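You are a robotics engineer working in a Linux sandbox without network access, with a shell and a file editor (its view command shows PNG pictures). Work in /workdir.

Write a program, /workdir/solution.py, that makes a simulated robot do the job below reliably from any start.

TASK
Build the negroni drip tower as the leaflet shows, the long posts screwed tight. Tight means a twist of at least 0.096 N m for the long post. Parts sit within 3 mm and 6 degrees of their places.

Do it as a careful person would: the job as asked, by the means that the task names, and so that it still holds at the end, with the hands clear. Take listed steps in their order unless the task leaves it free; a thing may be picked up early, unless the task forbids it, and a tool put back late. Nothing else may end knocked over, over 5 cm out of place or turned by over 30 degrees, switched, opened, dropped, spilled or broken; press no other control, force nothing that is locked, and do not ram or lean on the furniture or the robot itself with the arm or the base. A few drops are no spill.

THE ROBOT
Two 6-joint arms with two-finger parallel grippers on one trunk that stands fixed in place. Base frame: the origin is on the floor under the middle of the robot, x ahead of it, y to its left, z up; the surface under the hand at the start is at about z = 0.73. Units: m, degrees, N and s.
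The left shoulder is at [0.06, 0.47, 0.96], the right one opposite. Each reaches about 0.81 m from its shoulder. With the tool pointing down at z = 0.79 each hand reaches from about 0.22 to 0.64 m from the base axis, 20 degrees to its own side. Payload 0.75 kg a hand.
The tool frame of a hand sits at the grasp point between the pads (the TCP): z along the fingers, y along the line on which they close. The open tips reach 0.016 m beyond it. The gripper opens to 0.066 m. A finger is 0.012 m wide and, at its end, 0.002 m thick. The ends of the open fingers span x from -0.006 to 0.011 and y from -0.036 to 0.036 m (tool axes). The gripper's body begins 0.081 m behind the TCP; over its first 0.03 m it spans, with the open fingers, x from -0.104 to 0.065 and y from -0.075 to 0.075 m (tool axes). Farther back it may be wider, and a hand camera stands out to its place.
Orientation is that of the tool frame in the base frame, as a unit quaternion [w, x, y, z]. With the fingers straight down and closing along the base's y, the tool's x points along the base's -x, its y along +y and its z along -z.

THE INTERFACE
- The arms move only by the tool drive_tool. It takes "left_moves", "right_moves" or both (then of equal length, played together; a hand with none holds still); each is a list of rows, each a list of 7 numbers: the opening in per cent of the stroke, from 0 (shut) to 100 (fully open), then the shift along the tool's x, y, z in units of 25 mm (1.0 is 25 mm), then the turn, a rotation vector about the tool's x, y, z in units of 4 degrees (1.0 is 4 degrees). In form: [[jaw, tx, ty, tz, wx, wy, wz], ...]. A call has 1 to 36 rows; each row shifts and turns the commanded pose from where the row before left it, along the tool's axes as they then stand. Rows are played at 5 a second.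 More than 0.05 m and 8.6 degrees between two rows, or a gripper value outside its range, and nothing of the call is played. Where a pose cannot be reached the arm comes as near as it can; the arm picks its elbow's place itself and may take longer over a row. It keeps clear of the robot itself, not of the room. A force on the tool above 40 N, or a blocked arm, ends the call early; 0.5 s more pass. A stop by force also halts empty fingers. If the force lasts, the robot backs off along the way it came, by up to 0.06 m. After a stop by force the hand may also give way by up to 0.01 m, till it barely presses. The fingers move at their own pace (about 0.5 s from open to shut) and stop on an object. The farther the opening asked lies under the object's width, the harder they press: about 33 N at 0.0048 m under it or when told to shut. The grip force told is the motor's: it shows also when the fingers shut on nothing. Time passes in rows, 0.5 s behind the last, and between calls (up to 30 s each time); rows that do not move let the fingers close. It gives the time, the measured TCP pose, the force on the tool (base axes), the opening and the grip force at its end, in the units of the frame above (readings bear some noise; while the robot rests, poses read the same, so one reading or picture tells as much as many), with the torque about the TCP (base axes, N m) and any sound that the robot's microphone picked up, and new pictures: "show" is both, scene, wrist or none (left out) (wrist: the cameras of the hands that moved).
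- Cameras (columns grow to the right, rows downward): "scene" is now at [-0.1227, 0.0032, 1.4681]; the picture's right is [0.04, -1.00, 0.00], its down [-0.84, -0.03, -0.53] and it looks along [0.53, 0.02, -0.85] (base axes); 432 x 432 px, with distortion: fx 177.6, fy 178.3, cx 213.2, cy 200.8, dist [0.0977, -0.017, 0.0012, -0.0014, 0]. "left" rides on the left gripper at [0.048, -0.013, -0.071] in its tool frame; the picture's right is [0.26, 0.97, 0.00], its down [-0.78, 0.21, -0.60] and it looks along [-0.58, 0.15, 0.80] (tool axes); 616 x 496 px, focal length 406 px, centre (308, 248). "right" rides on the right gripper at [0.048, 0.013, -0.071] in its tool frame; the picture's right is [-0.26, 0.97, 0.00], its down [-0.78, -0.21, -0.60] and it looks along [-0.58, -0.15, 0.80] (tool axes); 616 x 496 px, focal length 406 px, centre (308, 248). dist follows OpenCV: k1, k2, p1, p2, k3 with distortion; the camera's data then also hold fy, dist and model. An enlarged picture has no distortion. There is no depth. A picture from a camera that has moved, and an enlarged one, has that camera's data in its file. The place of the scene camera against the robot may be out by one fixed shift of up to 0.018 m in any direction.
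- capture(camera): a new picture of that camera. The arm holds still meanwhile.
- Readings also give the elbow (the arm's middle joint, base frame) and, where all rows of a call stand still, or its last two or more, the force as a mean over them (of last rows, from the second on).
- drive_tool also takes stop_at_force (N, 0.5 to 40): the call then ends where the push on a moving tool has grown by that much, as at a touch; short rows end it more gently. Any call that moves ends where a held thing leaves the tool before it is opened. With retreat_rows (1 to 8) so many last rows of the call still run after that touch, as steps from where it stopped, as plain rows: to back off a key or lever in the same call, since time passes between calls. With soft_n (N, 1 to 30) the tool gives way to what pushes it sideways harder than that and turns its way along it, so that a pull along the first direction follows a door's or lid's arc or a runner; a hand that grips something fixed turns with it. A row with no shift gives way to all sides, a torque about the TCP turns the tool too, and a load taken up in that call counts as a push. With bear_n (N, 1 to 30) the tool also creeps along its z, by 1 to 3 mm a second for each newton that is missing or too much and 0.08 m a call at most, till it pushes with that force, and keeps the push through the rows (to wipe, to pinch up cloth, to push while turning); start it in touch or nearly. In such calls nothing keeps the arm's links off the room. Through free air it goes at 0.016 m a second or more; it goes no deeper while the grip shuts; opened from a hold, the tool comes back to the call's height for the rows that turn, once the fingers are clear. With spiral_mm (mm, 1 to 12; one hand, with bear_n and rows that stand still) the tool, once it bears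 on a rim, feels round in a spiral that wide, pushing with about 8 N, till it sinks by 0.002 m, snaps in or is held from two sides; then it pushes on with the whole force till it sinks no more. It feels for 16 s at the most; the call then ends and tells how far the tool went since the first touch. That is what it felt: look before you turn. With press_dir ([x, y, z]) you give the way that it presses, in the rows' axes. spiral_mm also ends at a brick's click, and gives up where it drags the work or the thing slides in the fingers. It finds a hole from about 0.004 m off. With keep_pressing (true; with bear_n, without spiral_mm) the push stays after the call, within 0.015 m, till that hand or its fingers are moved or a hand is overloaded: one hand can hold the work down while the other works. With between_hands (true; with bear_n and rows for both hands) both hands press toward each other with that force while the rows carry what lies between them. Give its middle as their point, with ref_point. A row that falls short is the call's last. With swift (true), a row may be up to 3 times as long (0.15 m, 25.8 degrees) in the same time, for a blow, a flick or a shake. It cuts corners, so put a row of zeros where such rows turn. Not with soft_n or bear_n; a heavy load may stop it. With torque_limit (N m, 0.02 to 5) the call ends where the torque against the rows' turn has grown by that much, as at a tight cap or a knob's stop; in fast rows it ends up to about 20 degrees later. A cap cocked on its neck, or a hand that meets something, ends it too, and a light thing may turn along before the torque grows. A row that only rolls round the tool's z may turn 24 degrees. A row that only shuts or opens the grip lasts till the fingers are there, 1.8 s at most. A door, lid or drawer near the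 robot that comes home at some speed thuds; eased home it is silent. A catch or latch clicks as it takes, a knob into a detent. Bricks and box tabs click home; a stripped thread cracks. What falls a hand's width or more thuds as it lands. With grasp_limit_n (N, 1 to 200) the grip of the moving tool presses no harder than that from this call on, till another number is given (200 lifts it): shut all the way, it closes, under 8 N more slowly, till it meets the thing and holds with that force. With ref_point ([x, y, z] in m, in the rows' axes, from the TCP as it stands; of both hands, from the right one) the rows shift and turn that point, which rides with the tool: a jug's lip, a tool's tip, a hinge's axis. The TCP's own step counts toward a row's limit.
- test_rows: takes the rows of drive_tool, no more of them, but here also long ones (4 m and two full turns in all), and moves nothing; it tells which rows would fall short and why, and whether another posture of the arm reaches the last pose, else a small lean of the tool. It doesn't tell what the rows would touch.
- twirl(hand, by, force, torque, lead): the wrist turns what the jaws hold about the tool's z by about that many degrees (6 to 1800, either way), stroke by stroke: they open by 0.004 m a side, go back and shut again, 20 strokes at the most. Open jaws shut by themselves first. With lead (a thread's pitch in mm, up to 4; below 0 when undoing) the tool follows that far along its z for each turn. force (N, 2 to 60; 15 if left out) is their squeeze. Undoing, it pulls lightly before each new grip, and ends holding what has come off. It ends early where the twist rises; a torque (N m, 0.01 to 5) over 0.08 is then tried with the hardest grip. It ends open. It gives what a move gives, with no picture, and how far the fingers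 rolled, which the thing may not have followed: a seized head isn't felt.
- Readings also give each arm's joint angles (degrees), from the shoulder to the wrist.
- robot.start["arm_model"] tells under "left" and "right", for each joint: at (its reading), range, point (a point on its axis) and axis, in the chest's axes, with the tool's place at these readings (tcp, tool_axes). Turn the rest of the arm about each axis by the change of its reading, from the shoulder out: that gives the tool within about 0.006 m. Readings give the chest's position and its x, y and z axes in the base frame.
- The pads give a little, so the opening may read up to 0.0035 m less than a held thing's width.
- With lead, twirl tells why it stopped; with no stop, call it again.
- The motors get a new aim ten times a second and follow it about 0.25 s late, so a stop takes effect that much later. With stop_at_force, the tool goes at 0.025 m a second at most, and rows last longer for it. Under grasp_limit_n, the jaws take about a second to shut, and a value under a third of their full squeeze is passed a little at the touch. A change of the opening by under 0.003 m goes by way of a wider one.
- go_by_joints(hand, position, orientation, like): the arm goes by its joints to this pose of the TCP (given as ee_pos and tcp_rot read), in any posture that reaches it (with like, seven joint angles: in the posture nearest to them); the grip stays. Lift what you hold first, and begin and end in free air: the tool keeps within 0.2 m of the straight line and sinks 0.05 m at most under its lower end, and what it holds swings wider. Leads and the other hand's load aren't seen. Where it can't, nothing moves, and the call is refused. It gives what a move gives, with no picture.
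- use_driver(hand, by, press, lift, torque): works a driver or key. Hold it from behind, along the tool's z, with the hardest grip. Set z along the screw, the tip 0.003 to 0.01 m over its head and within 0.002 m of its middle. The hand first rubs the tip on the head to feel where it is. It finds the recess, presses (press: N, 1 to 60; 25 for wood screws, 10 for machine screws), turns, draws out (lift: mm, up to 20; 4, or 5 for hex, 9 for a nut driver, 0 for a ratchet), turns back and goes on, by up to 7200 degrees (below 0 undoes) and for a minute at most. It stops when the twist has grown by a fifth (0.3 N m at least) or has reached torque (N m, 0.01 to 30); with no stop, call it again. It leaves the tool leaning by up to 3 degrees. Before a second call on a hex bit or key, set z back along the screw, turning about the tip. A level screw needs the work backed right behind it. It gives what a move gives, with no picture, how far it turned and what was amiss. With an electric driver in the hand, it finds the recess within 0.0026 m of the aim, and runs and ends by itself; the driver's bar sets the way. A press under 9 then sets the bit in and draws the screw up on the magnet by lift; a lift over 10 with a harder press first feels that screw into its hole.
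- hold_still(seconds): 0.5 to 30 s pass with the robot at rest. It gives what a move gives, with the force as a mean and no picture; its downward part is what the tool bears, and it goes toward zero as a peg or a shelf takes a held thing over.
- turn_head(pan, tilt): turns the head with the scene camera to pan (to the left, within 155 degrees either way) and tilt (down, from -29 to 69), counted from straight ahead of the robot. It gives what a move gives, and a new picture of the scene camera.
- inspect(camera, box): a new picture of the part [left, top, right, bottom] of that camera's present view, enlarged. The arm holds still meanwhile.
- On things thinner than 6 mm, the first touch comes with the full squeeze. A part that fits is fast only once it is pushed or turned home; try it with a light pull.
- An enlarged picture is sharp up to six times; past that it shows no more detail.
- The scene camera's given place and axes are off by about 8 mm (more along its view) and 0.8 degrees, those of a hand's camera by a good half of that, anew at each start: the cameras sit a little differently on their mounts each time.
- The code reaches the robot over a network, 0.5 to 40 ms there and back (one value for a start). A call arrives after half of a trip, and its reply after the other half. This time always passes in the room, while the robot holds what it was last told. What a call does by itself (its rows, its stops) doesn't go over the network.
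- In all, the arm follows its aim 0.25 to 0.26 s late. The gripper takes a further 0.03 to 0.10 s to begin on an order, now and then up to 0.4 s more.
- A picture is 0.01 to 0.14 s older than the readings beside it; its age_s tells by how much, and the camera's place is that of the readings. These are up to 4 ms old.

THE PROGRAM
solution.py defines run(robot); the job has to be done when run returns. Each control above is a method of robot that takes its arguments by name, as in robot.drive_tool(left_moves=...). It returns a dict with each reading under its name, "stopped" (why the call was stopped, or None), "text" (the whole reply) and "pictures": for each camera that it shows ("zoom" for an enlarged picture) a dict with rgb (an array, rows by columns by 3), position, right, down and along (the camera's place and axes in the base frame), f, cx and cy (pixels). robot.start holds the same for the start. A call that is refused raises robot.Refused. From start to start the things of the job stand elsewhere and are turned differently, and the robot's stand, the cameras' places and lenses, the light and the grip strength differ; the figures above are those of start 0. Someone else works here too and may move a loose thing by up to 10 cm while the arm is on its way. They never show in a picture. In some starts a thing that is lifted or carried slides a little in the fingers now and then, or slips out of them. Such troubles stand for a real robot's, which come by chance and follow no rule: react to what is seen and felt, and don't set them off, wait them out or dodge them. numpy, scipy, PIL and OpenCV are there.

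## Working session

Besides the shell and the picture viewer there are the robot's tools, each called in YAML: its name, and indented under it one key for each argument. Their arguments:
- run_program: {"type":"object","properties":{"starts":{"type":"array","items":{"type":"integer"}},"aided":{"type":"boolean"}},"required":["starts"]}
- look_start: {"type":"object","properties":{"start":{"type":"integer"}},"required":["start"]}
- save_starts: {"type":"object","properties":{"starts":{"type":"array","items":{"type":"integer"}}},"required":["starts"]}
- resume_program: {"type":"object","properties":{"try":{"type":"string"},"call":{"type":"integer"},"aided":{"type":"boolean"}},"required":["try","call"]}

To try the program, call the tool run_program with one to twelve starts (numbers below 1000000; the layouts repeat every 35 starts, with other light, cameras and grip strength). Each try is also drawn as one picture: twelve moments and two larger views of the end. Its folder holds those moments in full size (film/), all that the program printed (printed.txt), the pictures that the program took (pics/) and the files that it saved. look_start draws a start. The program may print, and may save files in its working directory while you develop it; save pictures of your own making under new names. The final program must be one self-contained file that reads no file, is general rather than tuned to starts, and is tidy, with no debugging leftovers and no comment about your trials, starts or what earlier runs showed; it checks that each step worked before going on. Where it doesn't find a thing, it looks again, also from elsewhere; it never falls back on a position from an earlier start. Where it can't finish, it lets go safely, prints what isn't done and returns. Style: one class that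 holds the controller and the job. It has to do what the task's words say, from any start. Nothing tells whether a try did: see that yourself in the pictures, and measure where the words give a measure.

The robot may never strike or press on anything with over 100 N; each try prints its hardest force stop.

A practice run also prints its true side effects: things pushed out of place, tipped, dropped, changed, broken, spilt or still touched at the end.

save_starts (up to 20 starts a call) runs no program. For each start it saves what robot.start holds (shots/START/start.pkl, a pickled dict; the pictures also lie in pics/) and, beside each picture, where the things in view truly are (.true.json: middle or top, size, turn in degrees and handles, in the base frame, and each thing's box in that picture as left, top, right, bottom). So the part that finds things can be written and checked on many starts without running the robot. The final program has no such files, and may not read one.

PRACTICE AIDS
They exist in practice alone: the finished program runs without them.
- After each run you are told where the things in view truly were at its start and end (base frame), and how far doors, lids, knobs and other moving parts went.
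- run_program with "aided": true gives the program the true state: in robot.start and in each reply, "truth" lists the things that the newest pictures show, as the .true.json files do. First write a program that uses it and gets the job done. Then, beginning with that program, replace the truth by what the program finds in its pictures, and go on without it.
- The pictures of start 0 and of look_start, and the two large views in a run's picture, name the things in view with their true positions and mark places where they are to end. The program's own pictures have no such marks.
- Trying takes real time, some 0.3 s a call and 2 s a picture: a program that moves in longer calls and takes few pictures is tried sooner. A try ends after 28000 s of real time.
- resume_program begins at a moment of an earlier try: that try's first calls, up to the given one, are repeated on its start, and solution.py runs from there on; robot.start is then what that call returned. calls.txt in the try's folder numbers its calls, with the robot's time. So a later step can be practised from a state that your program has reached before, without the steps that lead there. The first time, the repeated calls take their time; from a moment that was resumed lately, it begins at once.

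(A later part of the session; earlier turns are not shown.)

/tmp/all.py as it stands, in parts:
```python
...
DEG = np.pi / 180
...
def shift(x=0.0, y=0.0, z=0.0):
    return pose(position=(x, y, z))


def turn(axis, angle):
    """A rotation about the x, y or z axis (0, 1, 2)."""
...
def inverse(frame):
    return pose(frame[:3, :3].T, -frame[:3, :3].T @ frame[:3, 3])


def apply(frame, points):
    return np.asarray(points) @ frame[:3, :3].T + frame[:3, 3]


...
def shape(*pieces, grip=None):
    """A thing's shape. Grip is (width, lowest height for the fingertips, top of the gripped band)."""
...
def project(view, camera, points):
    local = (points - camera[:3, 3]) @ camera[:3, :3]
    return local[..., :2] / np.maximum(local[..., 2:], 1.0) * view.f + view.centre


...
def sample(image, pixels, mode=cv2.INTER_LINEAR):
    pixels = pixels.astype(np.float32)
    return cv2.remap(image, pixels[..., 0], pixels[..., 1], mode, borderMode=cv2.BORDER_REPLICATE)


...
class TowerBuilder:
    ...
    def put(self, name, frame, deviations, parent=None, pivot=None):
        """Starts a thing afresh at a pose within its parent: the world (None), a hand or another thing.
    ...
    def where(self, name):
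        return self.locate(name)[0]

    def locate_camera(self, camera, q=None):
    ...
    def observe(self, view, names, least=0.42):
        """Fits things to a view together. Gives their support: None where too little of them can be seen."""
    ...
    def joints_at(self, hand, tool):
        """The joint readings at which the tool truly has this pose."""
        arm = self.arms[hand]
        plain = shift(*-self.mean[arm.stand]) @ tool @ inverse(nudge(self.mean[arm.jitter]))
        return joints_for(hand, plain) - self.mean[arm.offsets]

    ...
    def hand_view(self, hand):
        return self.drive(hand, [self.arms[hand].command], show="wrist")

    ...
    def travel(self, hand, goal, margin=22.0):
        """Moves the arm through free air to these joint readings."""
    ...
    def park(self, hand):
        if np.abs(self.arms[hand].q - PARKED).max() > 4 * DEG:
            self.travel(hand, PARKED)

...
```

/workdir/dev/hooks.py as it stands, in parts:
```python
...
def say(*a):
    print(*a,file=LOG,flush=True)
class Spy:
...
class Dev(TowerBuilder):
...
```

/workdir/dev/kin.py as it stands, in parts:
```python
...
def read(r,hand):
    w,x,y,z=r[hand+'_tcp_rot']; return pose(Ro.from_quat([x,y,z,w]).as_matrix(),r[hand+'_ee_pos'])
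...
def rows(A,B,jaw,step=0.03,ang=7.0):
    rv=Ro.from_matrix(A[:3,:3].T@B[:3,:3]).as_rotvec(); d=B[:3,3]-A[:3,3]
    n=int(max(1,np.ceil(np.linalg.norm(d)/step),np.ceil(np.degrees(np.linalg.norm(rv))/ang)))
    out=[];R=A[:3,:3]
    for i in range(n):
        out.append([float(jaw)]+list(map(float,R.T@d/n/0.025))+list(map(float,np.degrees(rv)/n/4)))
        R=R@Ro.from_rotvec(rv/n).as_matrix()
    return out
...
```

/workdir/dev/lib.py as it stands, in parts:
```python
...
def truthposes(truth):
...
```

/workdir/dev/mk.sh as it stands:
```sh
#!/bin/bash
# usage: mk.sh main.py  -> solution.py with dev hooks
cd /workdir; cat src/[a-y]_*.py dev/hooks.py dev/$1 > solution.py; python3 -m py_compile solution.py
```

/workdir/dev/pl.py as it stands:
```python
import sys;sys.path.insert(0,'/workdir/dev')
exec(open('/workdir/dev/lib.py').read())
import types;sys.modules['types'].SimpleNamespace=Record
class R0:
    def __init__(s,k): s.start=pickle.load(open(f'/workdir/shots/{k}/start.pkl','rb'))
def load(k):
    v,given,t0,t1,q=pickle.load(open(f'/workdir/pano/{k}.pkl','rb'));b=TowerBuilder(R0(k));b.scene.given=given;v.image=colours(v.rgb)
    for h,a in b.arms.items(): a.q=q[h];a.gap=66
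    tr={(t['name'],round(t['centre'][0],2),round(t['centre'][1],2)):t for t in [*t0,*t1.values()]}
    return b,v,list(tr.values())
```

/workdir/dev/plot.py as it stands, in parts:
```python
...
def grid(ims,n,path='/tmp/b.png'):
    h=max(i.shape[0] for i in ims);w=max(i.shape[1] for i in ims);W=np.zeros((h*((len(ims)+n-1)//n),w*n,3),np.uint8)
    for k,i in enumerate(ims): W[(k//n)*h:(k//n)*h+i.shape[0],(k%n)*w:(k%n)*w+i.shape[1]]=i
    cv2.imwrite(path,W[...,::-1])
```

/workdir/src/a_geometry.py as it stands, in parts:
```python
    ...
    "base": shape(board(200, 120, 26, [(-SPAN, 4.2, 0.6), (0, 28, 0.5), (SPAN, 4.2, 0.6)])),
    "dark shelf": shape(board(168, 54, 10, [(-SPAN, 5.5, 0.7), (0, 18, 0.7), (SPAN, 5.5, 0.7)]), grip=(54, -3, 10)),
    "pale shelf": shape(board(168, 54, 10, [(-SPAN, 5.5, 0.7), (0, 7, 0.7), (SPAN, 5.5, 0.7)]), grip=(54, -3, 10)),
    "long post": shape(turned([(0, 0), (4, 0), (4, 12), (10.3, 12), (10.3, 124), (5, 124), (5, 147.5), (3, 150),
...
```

View /tmp/b1.png

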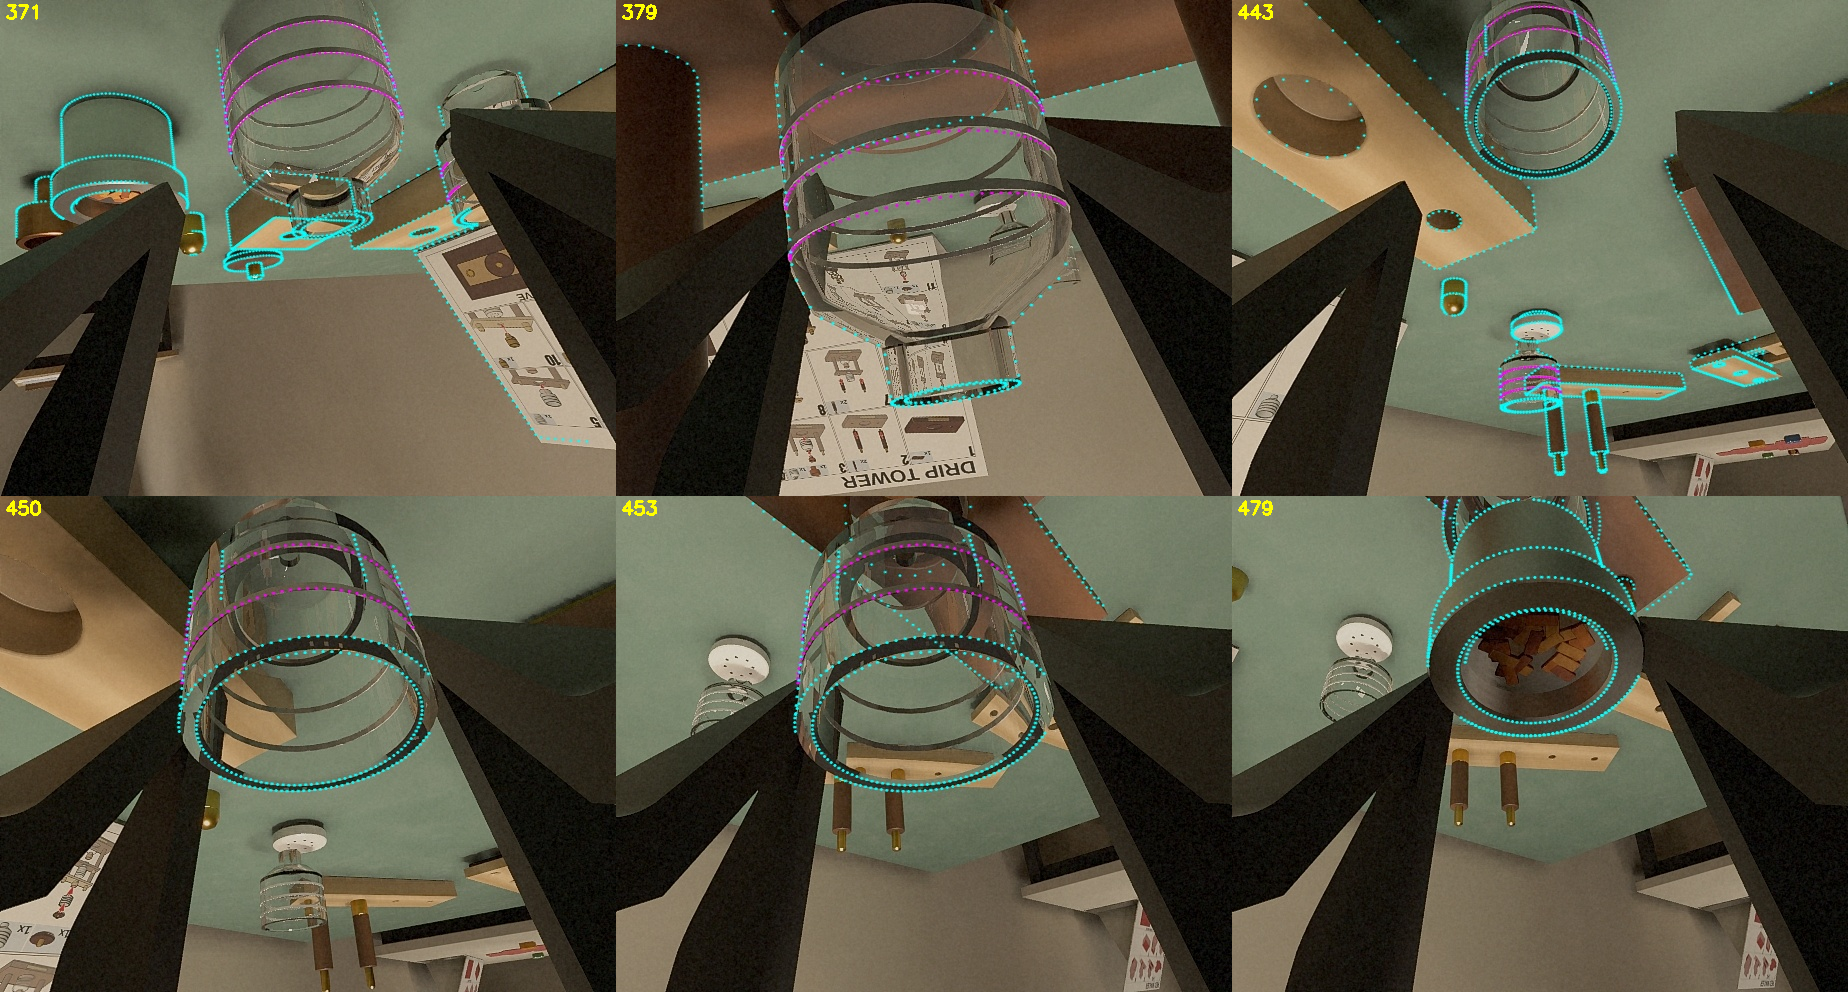

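View /tmp/b.png

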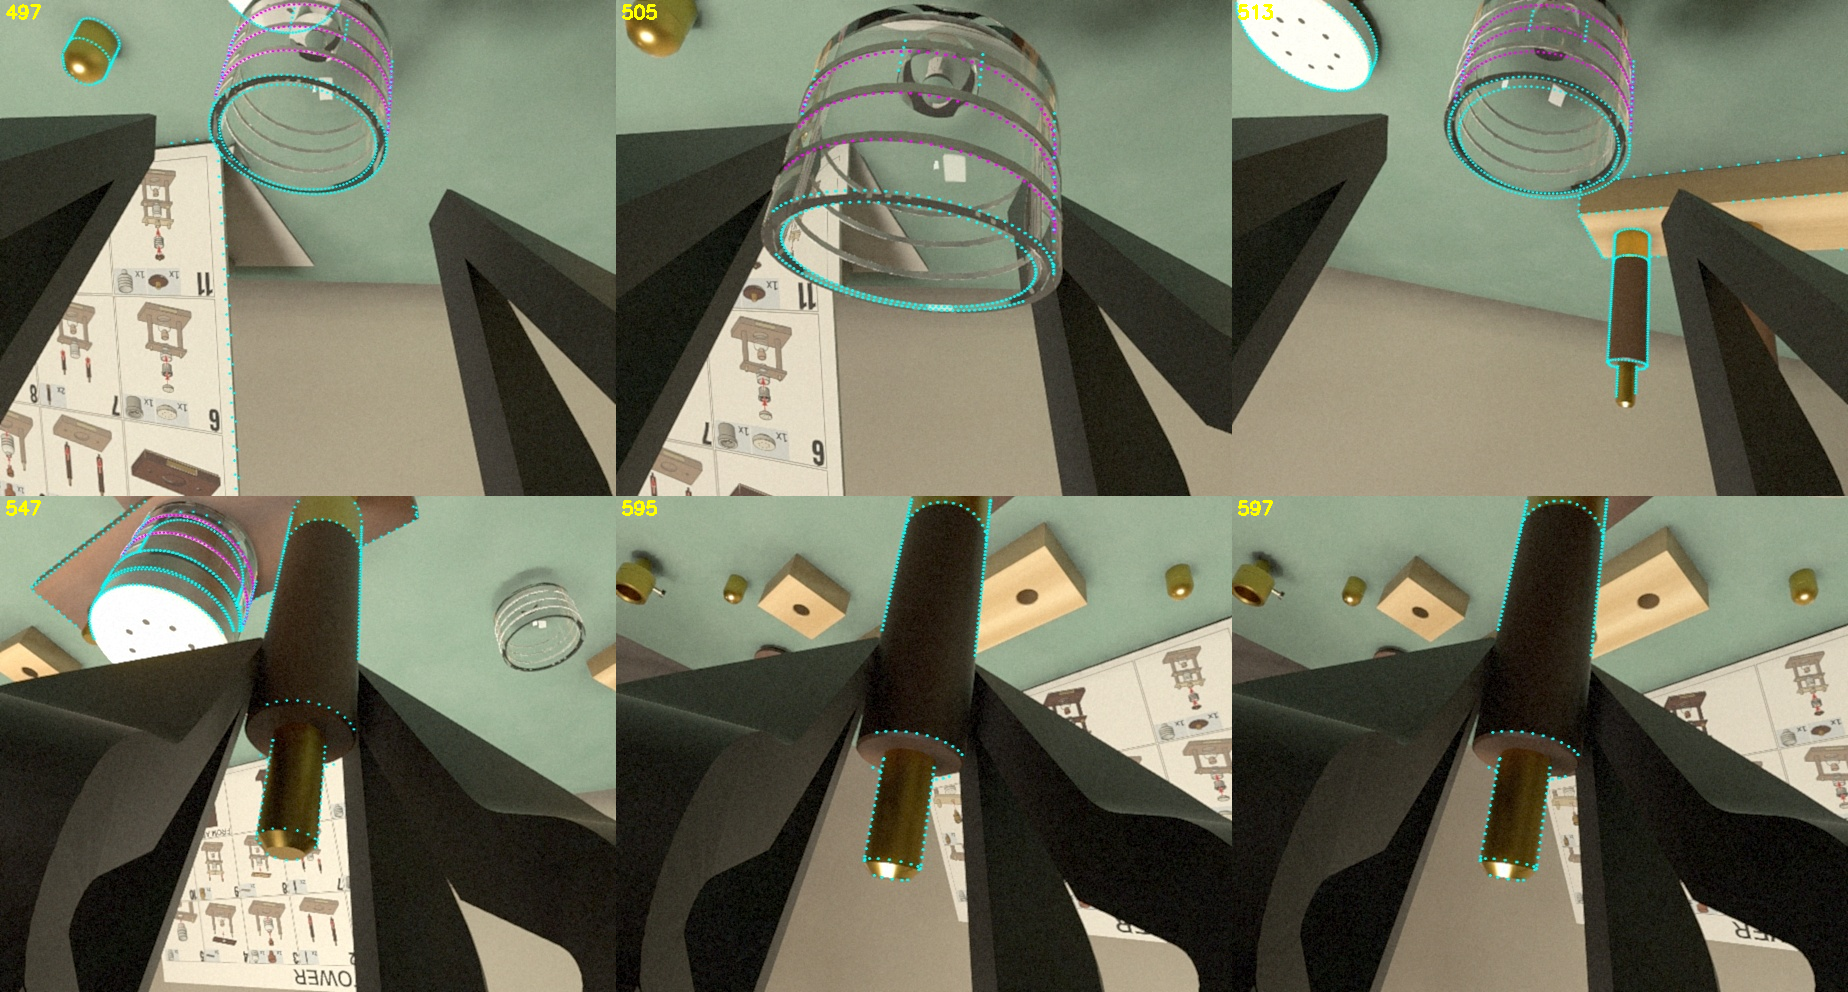

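```bash
cd /workdir
cat > /tmp/t.py <<'E'
exec(open('/workdir/dev/pl.py').read())
S={}
for k in range(20):
    b,v,tr=load(k);P=truthposes(tr)
    for n,T in P.items(): b.put(n,T,[0,0,.5*DEG,.5,.5,.2])
    r=b.observe(v,[n for n in P if 'post' in n or n in('base','dark shelf','pale shelf','lid','funnel','basket')])
    r.update(b.observe(v,[n for n in P if n not in r],least=0))
    cam=b.locate_camera('scene')[0]
    g=np.array([(x,y,730) for x in range(280,660,8) for y in range(-450,450,8)]);ref=np.median(sample(v.image,project(v,cam,g)[None])[0],0)[:3]
    if k<20: print(k,ref,' '.join(f"{n[:4]}{r[n] or 0:.1f}" for n in sorted(r)))
    S.setdefault('table',[]).append(sample(v.image,project(v,cam,g)[None])[0][:,:3]-ref)
    for n in P:
        sh=b.things[n].shape
        if sh.glass: continue
        u=project(v,cam,apply(b.where(n),sh.points));m=np.zeros(v.image.shape[:2],np.uint8);cv2.fillConvexPoly(m,cv2.convexHull(u.astype(np.int32)),1);m=cv2.erode(m,np.ones((5,5)))
        S.setdefault(b.things[n].kind,[]).append(v.image[m>0][::3,:3]-ref)
ims=[]
for n,x in S.items():
    X=np.vstack(x);print(n,np.percentile(X,[10,50,90],axis=0).T.round(2).tolist(),'medians sd',np.std([np.median(a,0) for a in x],0))
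    row=[]
    for (i,j,rg) in((1,2,[[-.5,2.5],[-.6,2.2]]),(1,0,[[-.5,2.5],[-1.8,1.2]])):
        H=np.histogram2d(X[:,j],X[:,i],bins=60,range=rg[::-1])[0][::-1];im=cv2.resize((255*(H/H.max())**.45).astype(np.uint8),None,fx=2.5,fy=2.5,interpolation=0);row.append(np.pad(im,1,constant_values=128))
    im=np.dstack([np.vstack(row)]*3).copy();cv2.putText(im,n,(3,12),0,.45,(255,255,0),1);ims.append(im)
grid(ims,6)
E
python3 /tmp/t.py | cut -c1-220
```

```text
0 [ 4.68 -0.12  0.25] base1.0 bask0.6 cham0.7 dark0.9 fini0.9 fini0.7 flas0.5 funn0.9 lid0.7 long0.9 long0.9 pale0.9 rese0.7 shor1.0 shor1.0 spre0.9 valv0.7
1 [ 4.46 -0.14  0.23] base1.0 bask0.5 cham0.7 dark0.9 fini0.6 fini0.8 flas0.5 funn0.9 lid0.8 long0.9 long0.9 pale0.9 rese0.3 shor1.0 shor1.0 spre0.9 valv0.8
2 [ 4.88 -0.2   0.18] base0.9 bask0.6 cham0.6 dark0.9 fini0.8 fini0.7 flas0.4 funn0.9 lid0.8 long0.9 long0.9 pale0.9 rese0.6 shor1.0 shor1.0 spre0.8 valv0.6
3 [ 4.79 -0.17  0.19] base0.9 bask0.6 cham0.7 dark0.8 fini0.8 fini0.8 flas0.5 funn0.8 lid0.8 long0.9 pale0.9 rese0.5 shor1.0 shor1.0 spre0.9 valv0.7
4 [ 4.71 -0.2   0.13] base1.0 bask0.5 cham0.6 dark0.9 fini0.8 fini0.6 flas0.5 funn0.8 lid0.7 long0.9 long0.9 pale0.8 rese0.7 shor1.0 shor1.0 spre1.0 valv0.7
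5 [ 4.8  -0.14  0.21] base1.0 bask0.6 cham0.6 dark0.8 fini0.6 flas0.5 funn0.8 lid0.7 long0.9 long0.9 pale0.9 rese0.7 shel0.6 shor1.0 shor0.9 spre0.9 valv0.7
6 [ 4.77 -0.22  0.17] base1.0 bask0.7 cham0.6 dark0.9 fini0.5 fini0.8 flas0.5 funn0.9 lid0.8 long0.9 pale0.9 rese0.7 shor1.0 shor1.0 spre0.9 valv0.8
7 [ 4.79 -0.22  0.17] base0.9 bask0.6 cham0.6 dark0.9 fini0.9 fini0.8 flas0.4 funn0.9 lid0.8 long0.9 pale0.9 rese0.2 shor1.0 shor1.0 spre0.9 valv0.8
8 [ 4.69 -0.23  0.14] base0.9 bask0.8 cham0.6 dark0.9 fini0.9 fini0.7 flas0.5 funn0.8 lid0.8 long0.9 long0.9 pale0.9 rese0.1 shor1.0 shor1.0 spre0.9 valv0.7
9 [ 4.69 -0.12  0.26] base1.0 bask0.6 cham0.6 dark0.9 fini0.8 fini0.5 flas0.5 funn0.8 lid0.7 long0.9 pale0.9 rese0.2 shor1.0 shor1.0 spre0.9 valv0.2
10 [ 4.69 -0.38  0.03] base1.0 bask0.6 cham0.7 dark0.8 fini0.6 fini0.5 flas0.4 funn0.8 lid0.8 long0.9 pale0.9 rese0.7 shor1.0 shor1.0 spre0.9 valv0.6
11 [ 4.66 -0.17  0.23] base0.9 bask0.6 cham0.6 dark0.9 fini0.5 fini0.5 flas0.4 funn0.8 lid0.8 long0.9 pale0.9 rese0.4 shor0.9 shor1.0 spre1.0 valv0.7
12 [ 4.72 -0.18  0.18] base0.8 bask0.7 cham0.5 dark0.9 fini0.5 fini0.5 flas0.5 funn0.8 lid0.8 long0.9 pale0.9 rese0.6 shor1.0 shor0.9 spre0.9 valv0.7
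13 [ 4.73 -0.21  0.15] base1.0 bask0.7 cham0.7 dark0.9 fini0.7 fini0.5 flas0.5 funn0.8 lid0.8 long0.9 pale0.9 rese0.6 shor1.0 shor1.0 spre0.9 valv0.7
14 [ 4.68 -0.2   0.21] base0.8 bask0.6 cham0.6 dark0.9 fini0.9 fini0.6 flas0.5 funn0.8 lid0.8 long0.9 pale0.9 rese0.4 shor1.0 shor1.0 spre0.9 valv0.7
15 [ 4.66 -0.12  0.25] base1.0 bask0.6 cham0.7 dark0.7 fini0.6 fini0.6 flas0.6 funn0.8 lid0.8 long0.9 pale0.9 rese0.2 shor1.0 shor1.0 spre0.9 valv0.7
16 [ 4.8  -0.19  0.19] base0.9 bask0.5 cham0.6 dark0.9 fini0.5 fini0.5 flas0.5 funn0.7 lid0.7 long0.9 pale0.9 rese0.3 shor0.9 shor0.9 spre0.9 valv0.7
17 [ 4.56 -0.14  0.22] base1.0 bask0.8 cham0.7 dark0.9 fini0.9 fini0.7 flas0.5 funn0.8 lid0.7 long0.9 pale0.9 rese0.7 shor1.0 shor1.0 spre0.9 valv0.7
18 [ 4.68 -0.22  0.16] base1.0 bask0.7 cham0.6 dark0.9 fini0.9 fini0.9 flas0.6 funn0.8 lid0.8 long0.9 pale0.9 rese0.7 shor0.9 shor1.0 spre0.9 valv0.8
19 [ 4.92 -0.33  0.06] base0.9 bask0.6 cham0.7 dark0.9 fini1.0 fini0.6 flas0.4 funn0.9 lid0.8 long0.9 pale0.9 rese0.3 shor1.0 shor1.0 spre0.9 valv0.7
table [[-0.41, 0.0, 0.18], [-0.04, 0.0, 0.79], [-0.02, -0.0, 0.49]] medians sd [0. 0. 0.]
base [[-0.88, -0.31, -0.18], [0.66, 0.84, 0.93], [0.29, 0.39, 0.5]] medians sd [0.04 0.02 0.02]
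short post [[-1.06, -0.89, -0.4], [0.68, 0.86, 1.04], [0.47, 0.59, 1.45]] medians sd [0.05 0.03 0.03]
finial [[-0.98, -0.66, -0.35], [0.3, 0.43, 0.79], [0.71, 1.05, 1.41]] medians sd [0.03 0.03 0.02]
dark shelf [[-1.03, -0.39, -0.25], [0.55, 0.88, 0.96], [0.25, 0.43, 0.55]] medians sd [0.04 0.02 0.02]
pale shelf [[-0.37, 0.26, 0.39], [0.59, 0.65, 0.69], [0.41, 0.48, 0.55]] medians sd [0.03 0.01 0.01]
funnel [[-1.47, -0.83, -0.48], [0.74, 1.24, 2.04], [0.65, 0.81, 1.11]] medians sd [0.14 0.07 0.04]
basket [[-0.46, -0.17, 0.22], [-0.06, 0.39, 1.07], [0.02, 0.07, 0.76]] medians sd [0.13 0.02 0.03]
spreader [[0.29, 0.72, 0.76], [0.26, 0.31, 0.34], [-0.03, -0.0, 0.04]] medians sd [0.1  0.02 0.02]
valve [[-1.31, -0.75, -0.45], [0.25, 0.59, 1.27], [0.41, 1.07, 1.4]] medians sd [0.08 0.08 0.07]
lid [[-0.86, -0.43, -0.25], [0.72, 0.82, 0.95], [0.26, 0.37, 0.96]] medians sd [0.11 0.03 0.05]
long post [[-1.17, -0.94, -0.69], [0.62, 0.88, 0.98], [0.41, 0.6, 0.96]] medians sd [0.08 0.04 0.04]
shelf rest [[-1.12, -0.32, 0.29], [0.06, 0.66, 0.94], [0.04, 0.44, 0.55]] medians sd [0. 0. 0.]
```

View /tmp/b.png

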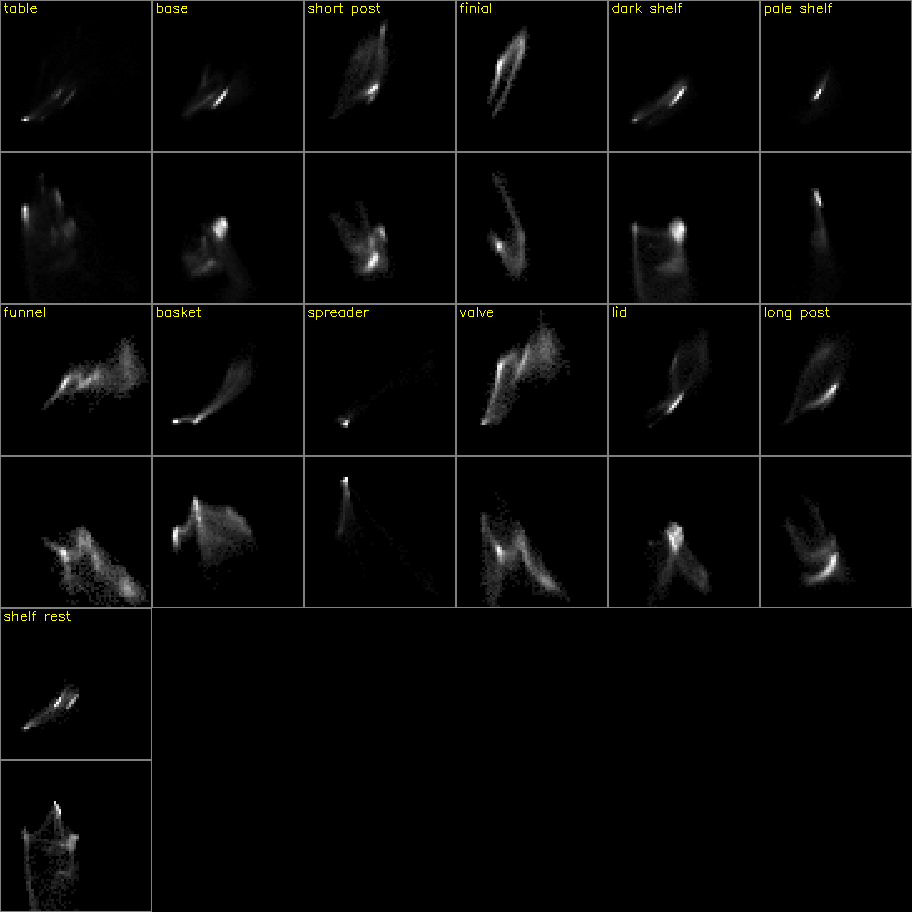

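```bash
cd /workdir && cat > /tmp/t.py <<'E'
exec(open('/workdir/dev/pl.py').read())
for k in (9,15,4,0,6):
    b,v,tr=load(k);P=truthposes(tr)
    for n,T in P.items(): b.put(n,T,[0,0,.5*DEG,.5,.5,.2])
    r=b.observe(v,[n for n in P if 'post' in n or n in('base','dark shelf','pale shelf','lid','funnel','basket')])
    cam=b.locate_camera('scene')[0];out=[]
    for u in (500,700,1000):
        col=v.image[480:,u-5:u+5,1].mean(1);ref=np.median(v.image[300:500,300:1300,1]);row=480+np.flatnonzero(col<ref+.17).max()
        d=cam[:3,:3]@np.r_[(np.array([u,row])-v.centre)/v.f,1];out.append([(cam[:3,3]+d*(z-cam[2,3])/d[2])[:2].round() for z in(730,833)])
    print(k,cam[:3,3],np.array(out).reshape(3,4).tolist())
E
python3 /tmp/t.py
cat > dev/x8.py <<'E'
def run(robot):
    b=Dev(Spy(robot));b.park('left');b.park('right');arm=b.arms['left']
    for yaw in (0,90,180):
      for y,z in ((150,760),(150,800),(150,900),(400,760)):
        T=shift(330,y,z)@turn(2,yaw*DEG)@turn(1,np.pi);rows=[];last=arm.command
        for G in [shift(z=100)@T,T]+[shift(-10*k)@T for k in range(1,26)]:
            s=inverse(last)@G;rows.append([100,*s[:3,3]/25,*Rotation.from_matrix(s[:3,:3]).as_rotvec()/(4*DEG)]);last=G
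        r=robot.test_rows(left_moves=np.array(rows).tolist());say(yaw,y,z,r['text'][:330])
    b.travel('left',b.joints_at('left',shift(300,100,930)@turn(2,0)@turn(1,np.pi+30*DEG)));v=b.hand_view('left');cv2.imwrite('plate1.png',v.rgb[...,::-1]);c1=b.locate_camera('left')[0]
    b.travel('left',b.joints_at('left',shift(250,100,1000)@turn(2,np.pi)@turn(1,np.pi+10*DEG)));v=b.hand_view('left');cv2.imwrite('plate2.png',v.rgb[...,::-1]);c2=b.locate_camera('left')[0]
    pickle.dump((c1,c2),open('c.pkl','wb'))
E
dev/mk.sh x8.py
```

```text
9 [ -98.15   -1.29 1469.39] [[222.0, 185.0, 178.0, 159.0], [223.0, 23.0, 178.0, 20.0], [222.0, -222.0, 178.0, -192.0]]
15 [-106.62   -4.42 1473.42] [[287.0, 201.0, 233.0, 172.0], [224.0, 27.0, 178.0, 22.0], [224.0, -221.0, 178.0, -191.0]]
4 [-111.88    4.47 1476.95] [[225.0, 201.0, 179.0, 174.0], [225.0, 36.0, 178.0, 31.0], [225.0, -213.0, 179.0, -183.0]]
0 [-106.29    7.36 1473.64] [[178.0, 205.0, 139.0, 177.0], [225.0, 48.0, 179.0, 42.0], [225.0, -198.0, 179.0, -170.0]]
6 [-112.82   -7.19 1475.  ] [[267.0, 211.0, 215.0, 181.0], [267.0, 39.0, 215.0, 33.0], [266.0, -218.0, 214.0, -189.0]]
```

run_program:
  starts: [9]
  aided: true

```text
start 9: the program ran to its end; ended at 33 s after 21 calls; force stops 0; side effects: none; picture: runs/018_start9/film.png
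truly, at the start (base frame, m): tower base middle [0.383, 0.005, 0.743], turned -82.0 degrees; short post middle [0.588, 0.213, 0.801], turned -72.0 degrees; finial middle [0.268, -0.067, 0.743], turned -25.0 degrees; short post middle [0.606, 0.156, 0.801], turned -72.0 degrees; finial middle [0.229, -0.071, 0.743], turned 24.0 degrees; dark shelf middle [0.348, 0.228, 0.749], turned -89.0 degrees; pale shelf middle [0.448, 0.23, 0.749], turned -89.0 degrees; flask middle [0.375, -0.169, 0.763], turned 85.0 degrees; copper funnel middle [0.537, -0.065, 0.746], turned 37.0 degrees; infusion chamber middle [0.387, -0.276, 0.758], turned -26.0 degrees; peel basket middle [0.279, -0.183, 0.748], turned -7.0 degrees; drip spreader middle [0.342, -0.498, 0.737], turned 58.0 degrees; drip valve middle [0.34, -0.404, 0.746], turned 124.0 degrees; reservoir middle [0.576, -0.375, 0.755], turned 154.0 degrees; reservoir lid middle [0.24, -0.429, 0.743], turned -31.0 degrees; long post middle [0.551, 0.327, 0.815], turned 108.0 degrees
truly, at the end (base frame, m): tower base middle [0.383, 0.005, 0.743], turned -82.0 degrees; finial middle [0.268, -0.067, 0.743], turned -25.0 degrees; finial middle [0.229, -0.071, 0.743], turned 24.0 degrees; dark shelf middle [0.348, 0.228, 0.749], turned -89.0 degrees; pale shelf middle [0.448, 0.23, 0.749], turned -89.0 degrees; flask middle [0.375, -0.169, 0.763], turned 85.0 degrees; copper funnel middle [0.537, -0.065, 0.746], turned 37.0 degrees; infusion chamber middle [0.387, -0.276, 0.758], turned -26.0 degrees; peel basket middle [0.279, -0.183, 0.748], turned -7.0 degrees; drip spreader middle [0.342, -0.498, 0.737], turned 58.0 degrees; drip valve middle [0.34, -0.404, 0.746], turned 124.0 degrees; reservoir middle [0.576,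 -0.375, 0.755], turned 154.0 degrees; reservoir lid middle [0.24, -0.429, 0.743], turned -31.0 degrees; long post middle [0.57, 0.27, 0.815], turned 108.0 degrees; shelf rest middle [0.398, 0.229, 0.737], turned -89.0 degrees; valve block middle [0.406, -0.395, 0.744], turned -92.0 degrees
```

```bash
cd /workdir/runs/018_start9 && grep -v "^  go" log.txt | cut -c1-330; python3 -c "
import cv2,numpy as np
a=np.hstack([cv2.imread('plate1.png'),cv2.imread('plate2.png')]);cv2.imwrite('/tmp/b.png',(255*(a/255.)**.6).astype('uint8'))"
```

```text
0 150 760 left hand would fall short: row 12, 13, 14, 15, 16, 17, 18, 19, 20, 21, 22, 23, 24, 25, 26, 27 (row 12: the arm would meet the robot's body; short by 0.007 m and 0.0 degrees; no clear posture reaches the last pose from here)
0 150 800 left hand would fall short: row 16, 17, 18, 19, 20, 21, 22, 23, 24, 25, 26, 27 (row 16: the arm would meet the robot's body; short by 0.007 m and 0.0 degrees; no clear posture reaches the last pose from here)
0 150 900 every row is in reach
0 400 760 left hand would fall short: row 12, 13, 14, 15, 16, 17, 18, 19, 20, 21, 22, 23, 24, 25, 26, 27 (row 12: the arm would meet the robot's body; short by 0.008 m and 0.0 degrees; no clear posture reaches the last pose from here)
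90 150 760 left hand would fall short: row 10, 11, 12, 13, 14, 15, 16, 17, 18, 19, 20, 21, 22, 23, 24, 25, 26, 27 (row 10: the arm would meet the robot's body; short by 0.004 m and 0.0 degrees; no clear posture reaches the last pose from here)
90 150 800 left hand would fall short: row 12, 13, 14, 15, 16, 17, 18, 19, 20, 21, 22, 23, 24, 25, 26, 27 (row 12: the arm would meet the robot's body; short by 0.004 m and 0.0 degrees; no clear posture reaches the last pose from here)
90 150 900 every row is in reach
90 400 760 left hand would fall short: row 10, 11, 12, 13, 14, 15, 16, 17, 18, 19, 20, 21, 22, 23, 24, 25, 26, 27 (row 10: the arm would meet the robot's body; short by 0.004 m and 0.0 degrees; no clear posture reaches the last pose from here)
180 150 760 left hand would fall short: row 1, 2, 3, 4, 5, 6, 7, 8, 9, 10, 11, 12, 13, 14, 15, 16, 17, 18, 19, 20, 21, 22, 23, 24, 25, 26, 27 (row 1: joint 6 at its end (1 is at the shoulder); short by 0.103 m and 46.0 degrees; no clear posture reaches the last pose from here)
180 150 800 left hand would fall short: row 1, 2, 3, 4, 5, 6, 7, 8, 9, 10, 11, 12, 13, 14, 15, 16, 17, 18, 19, 20, 21, 22, 23, 24, 25, 26, 27 (row 1: joint 6 at its end (1 is at the shoulder); short by 0.098 m and 46.0 degrees; no clear posture reaches the last pose from here)
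180 150 900 left hand would fall short: row 1, 2, 3, 4, 5, 6, 7, 8, 9, 10, 11, 12, 13, 14, 15, 16, 17, 18, 19, 20, 21, 22, 23, 24, 25, 26, 27 (row 1: joint 6 at its end (1 is at the shoulder); short by 0.091 m and 46.0 degrees; another posture of the arm reaches the last pose)
180 400 760 left hand would fall short: row 1, 2, 3, 4, 5, 6, 7, 8, 9, 10, 11, 12, 13, 14, 15, 16, 17, 18, 19, 20, 21, 22, 23, 24, 25, 26, 27 (row 1: joint 6 at its end (1 is at the shoulder); short by 0.021 m and 17.0 degrees; no clear posture reaches the last pose from here)
```

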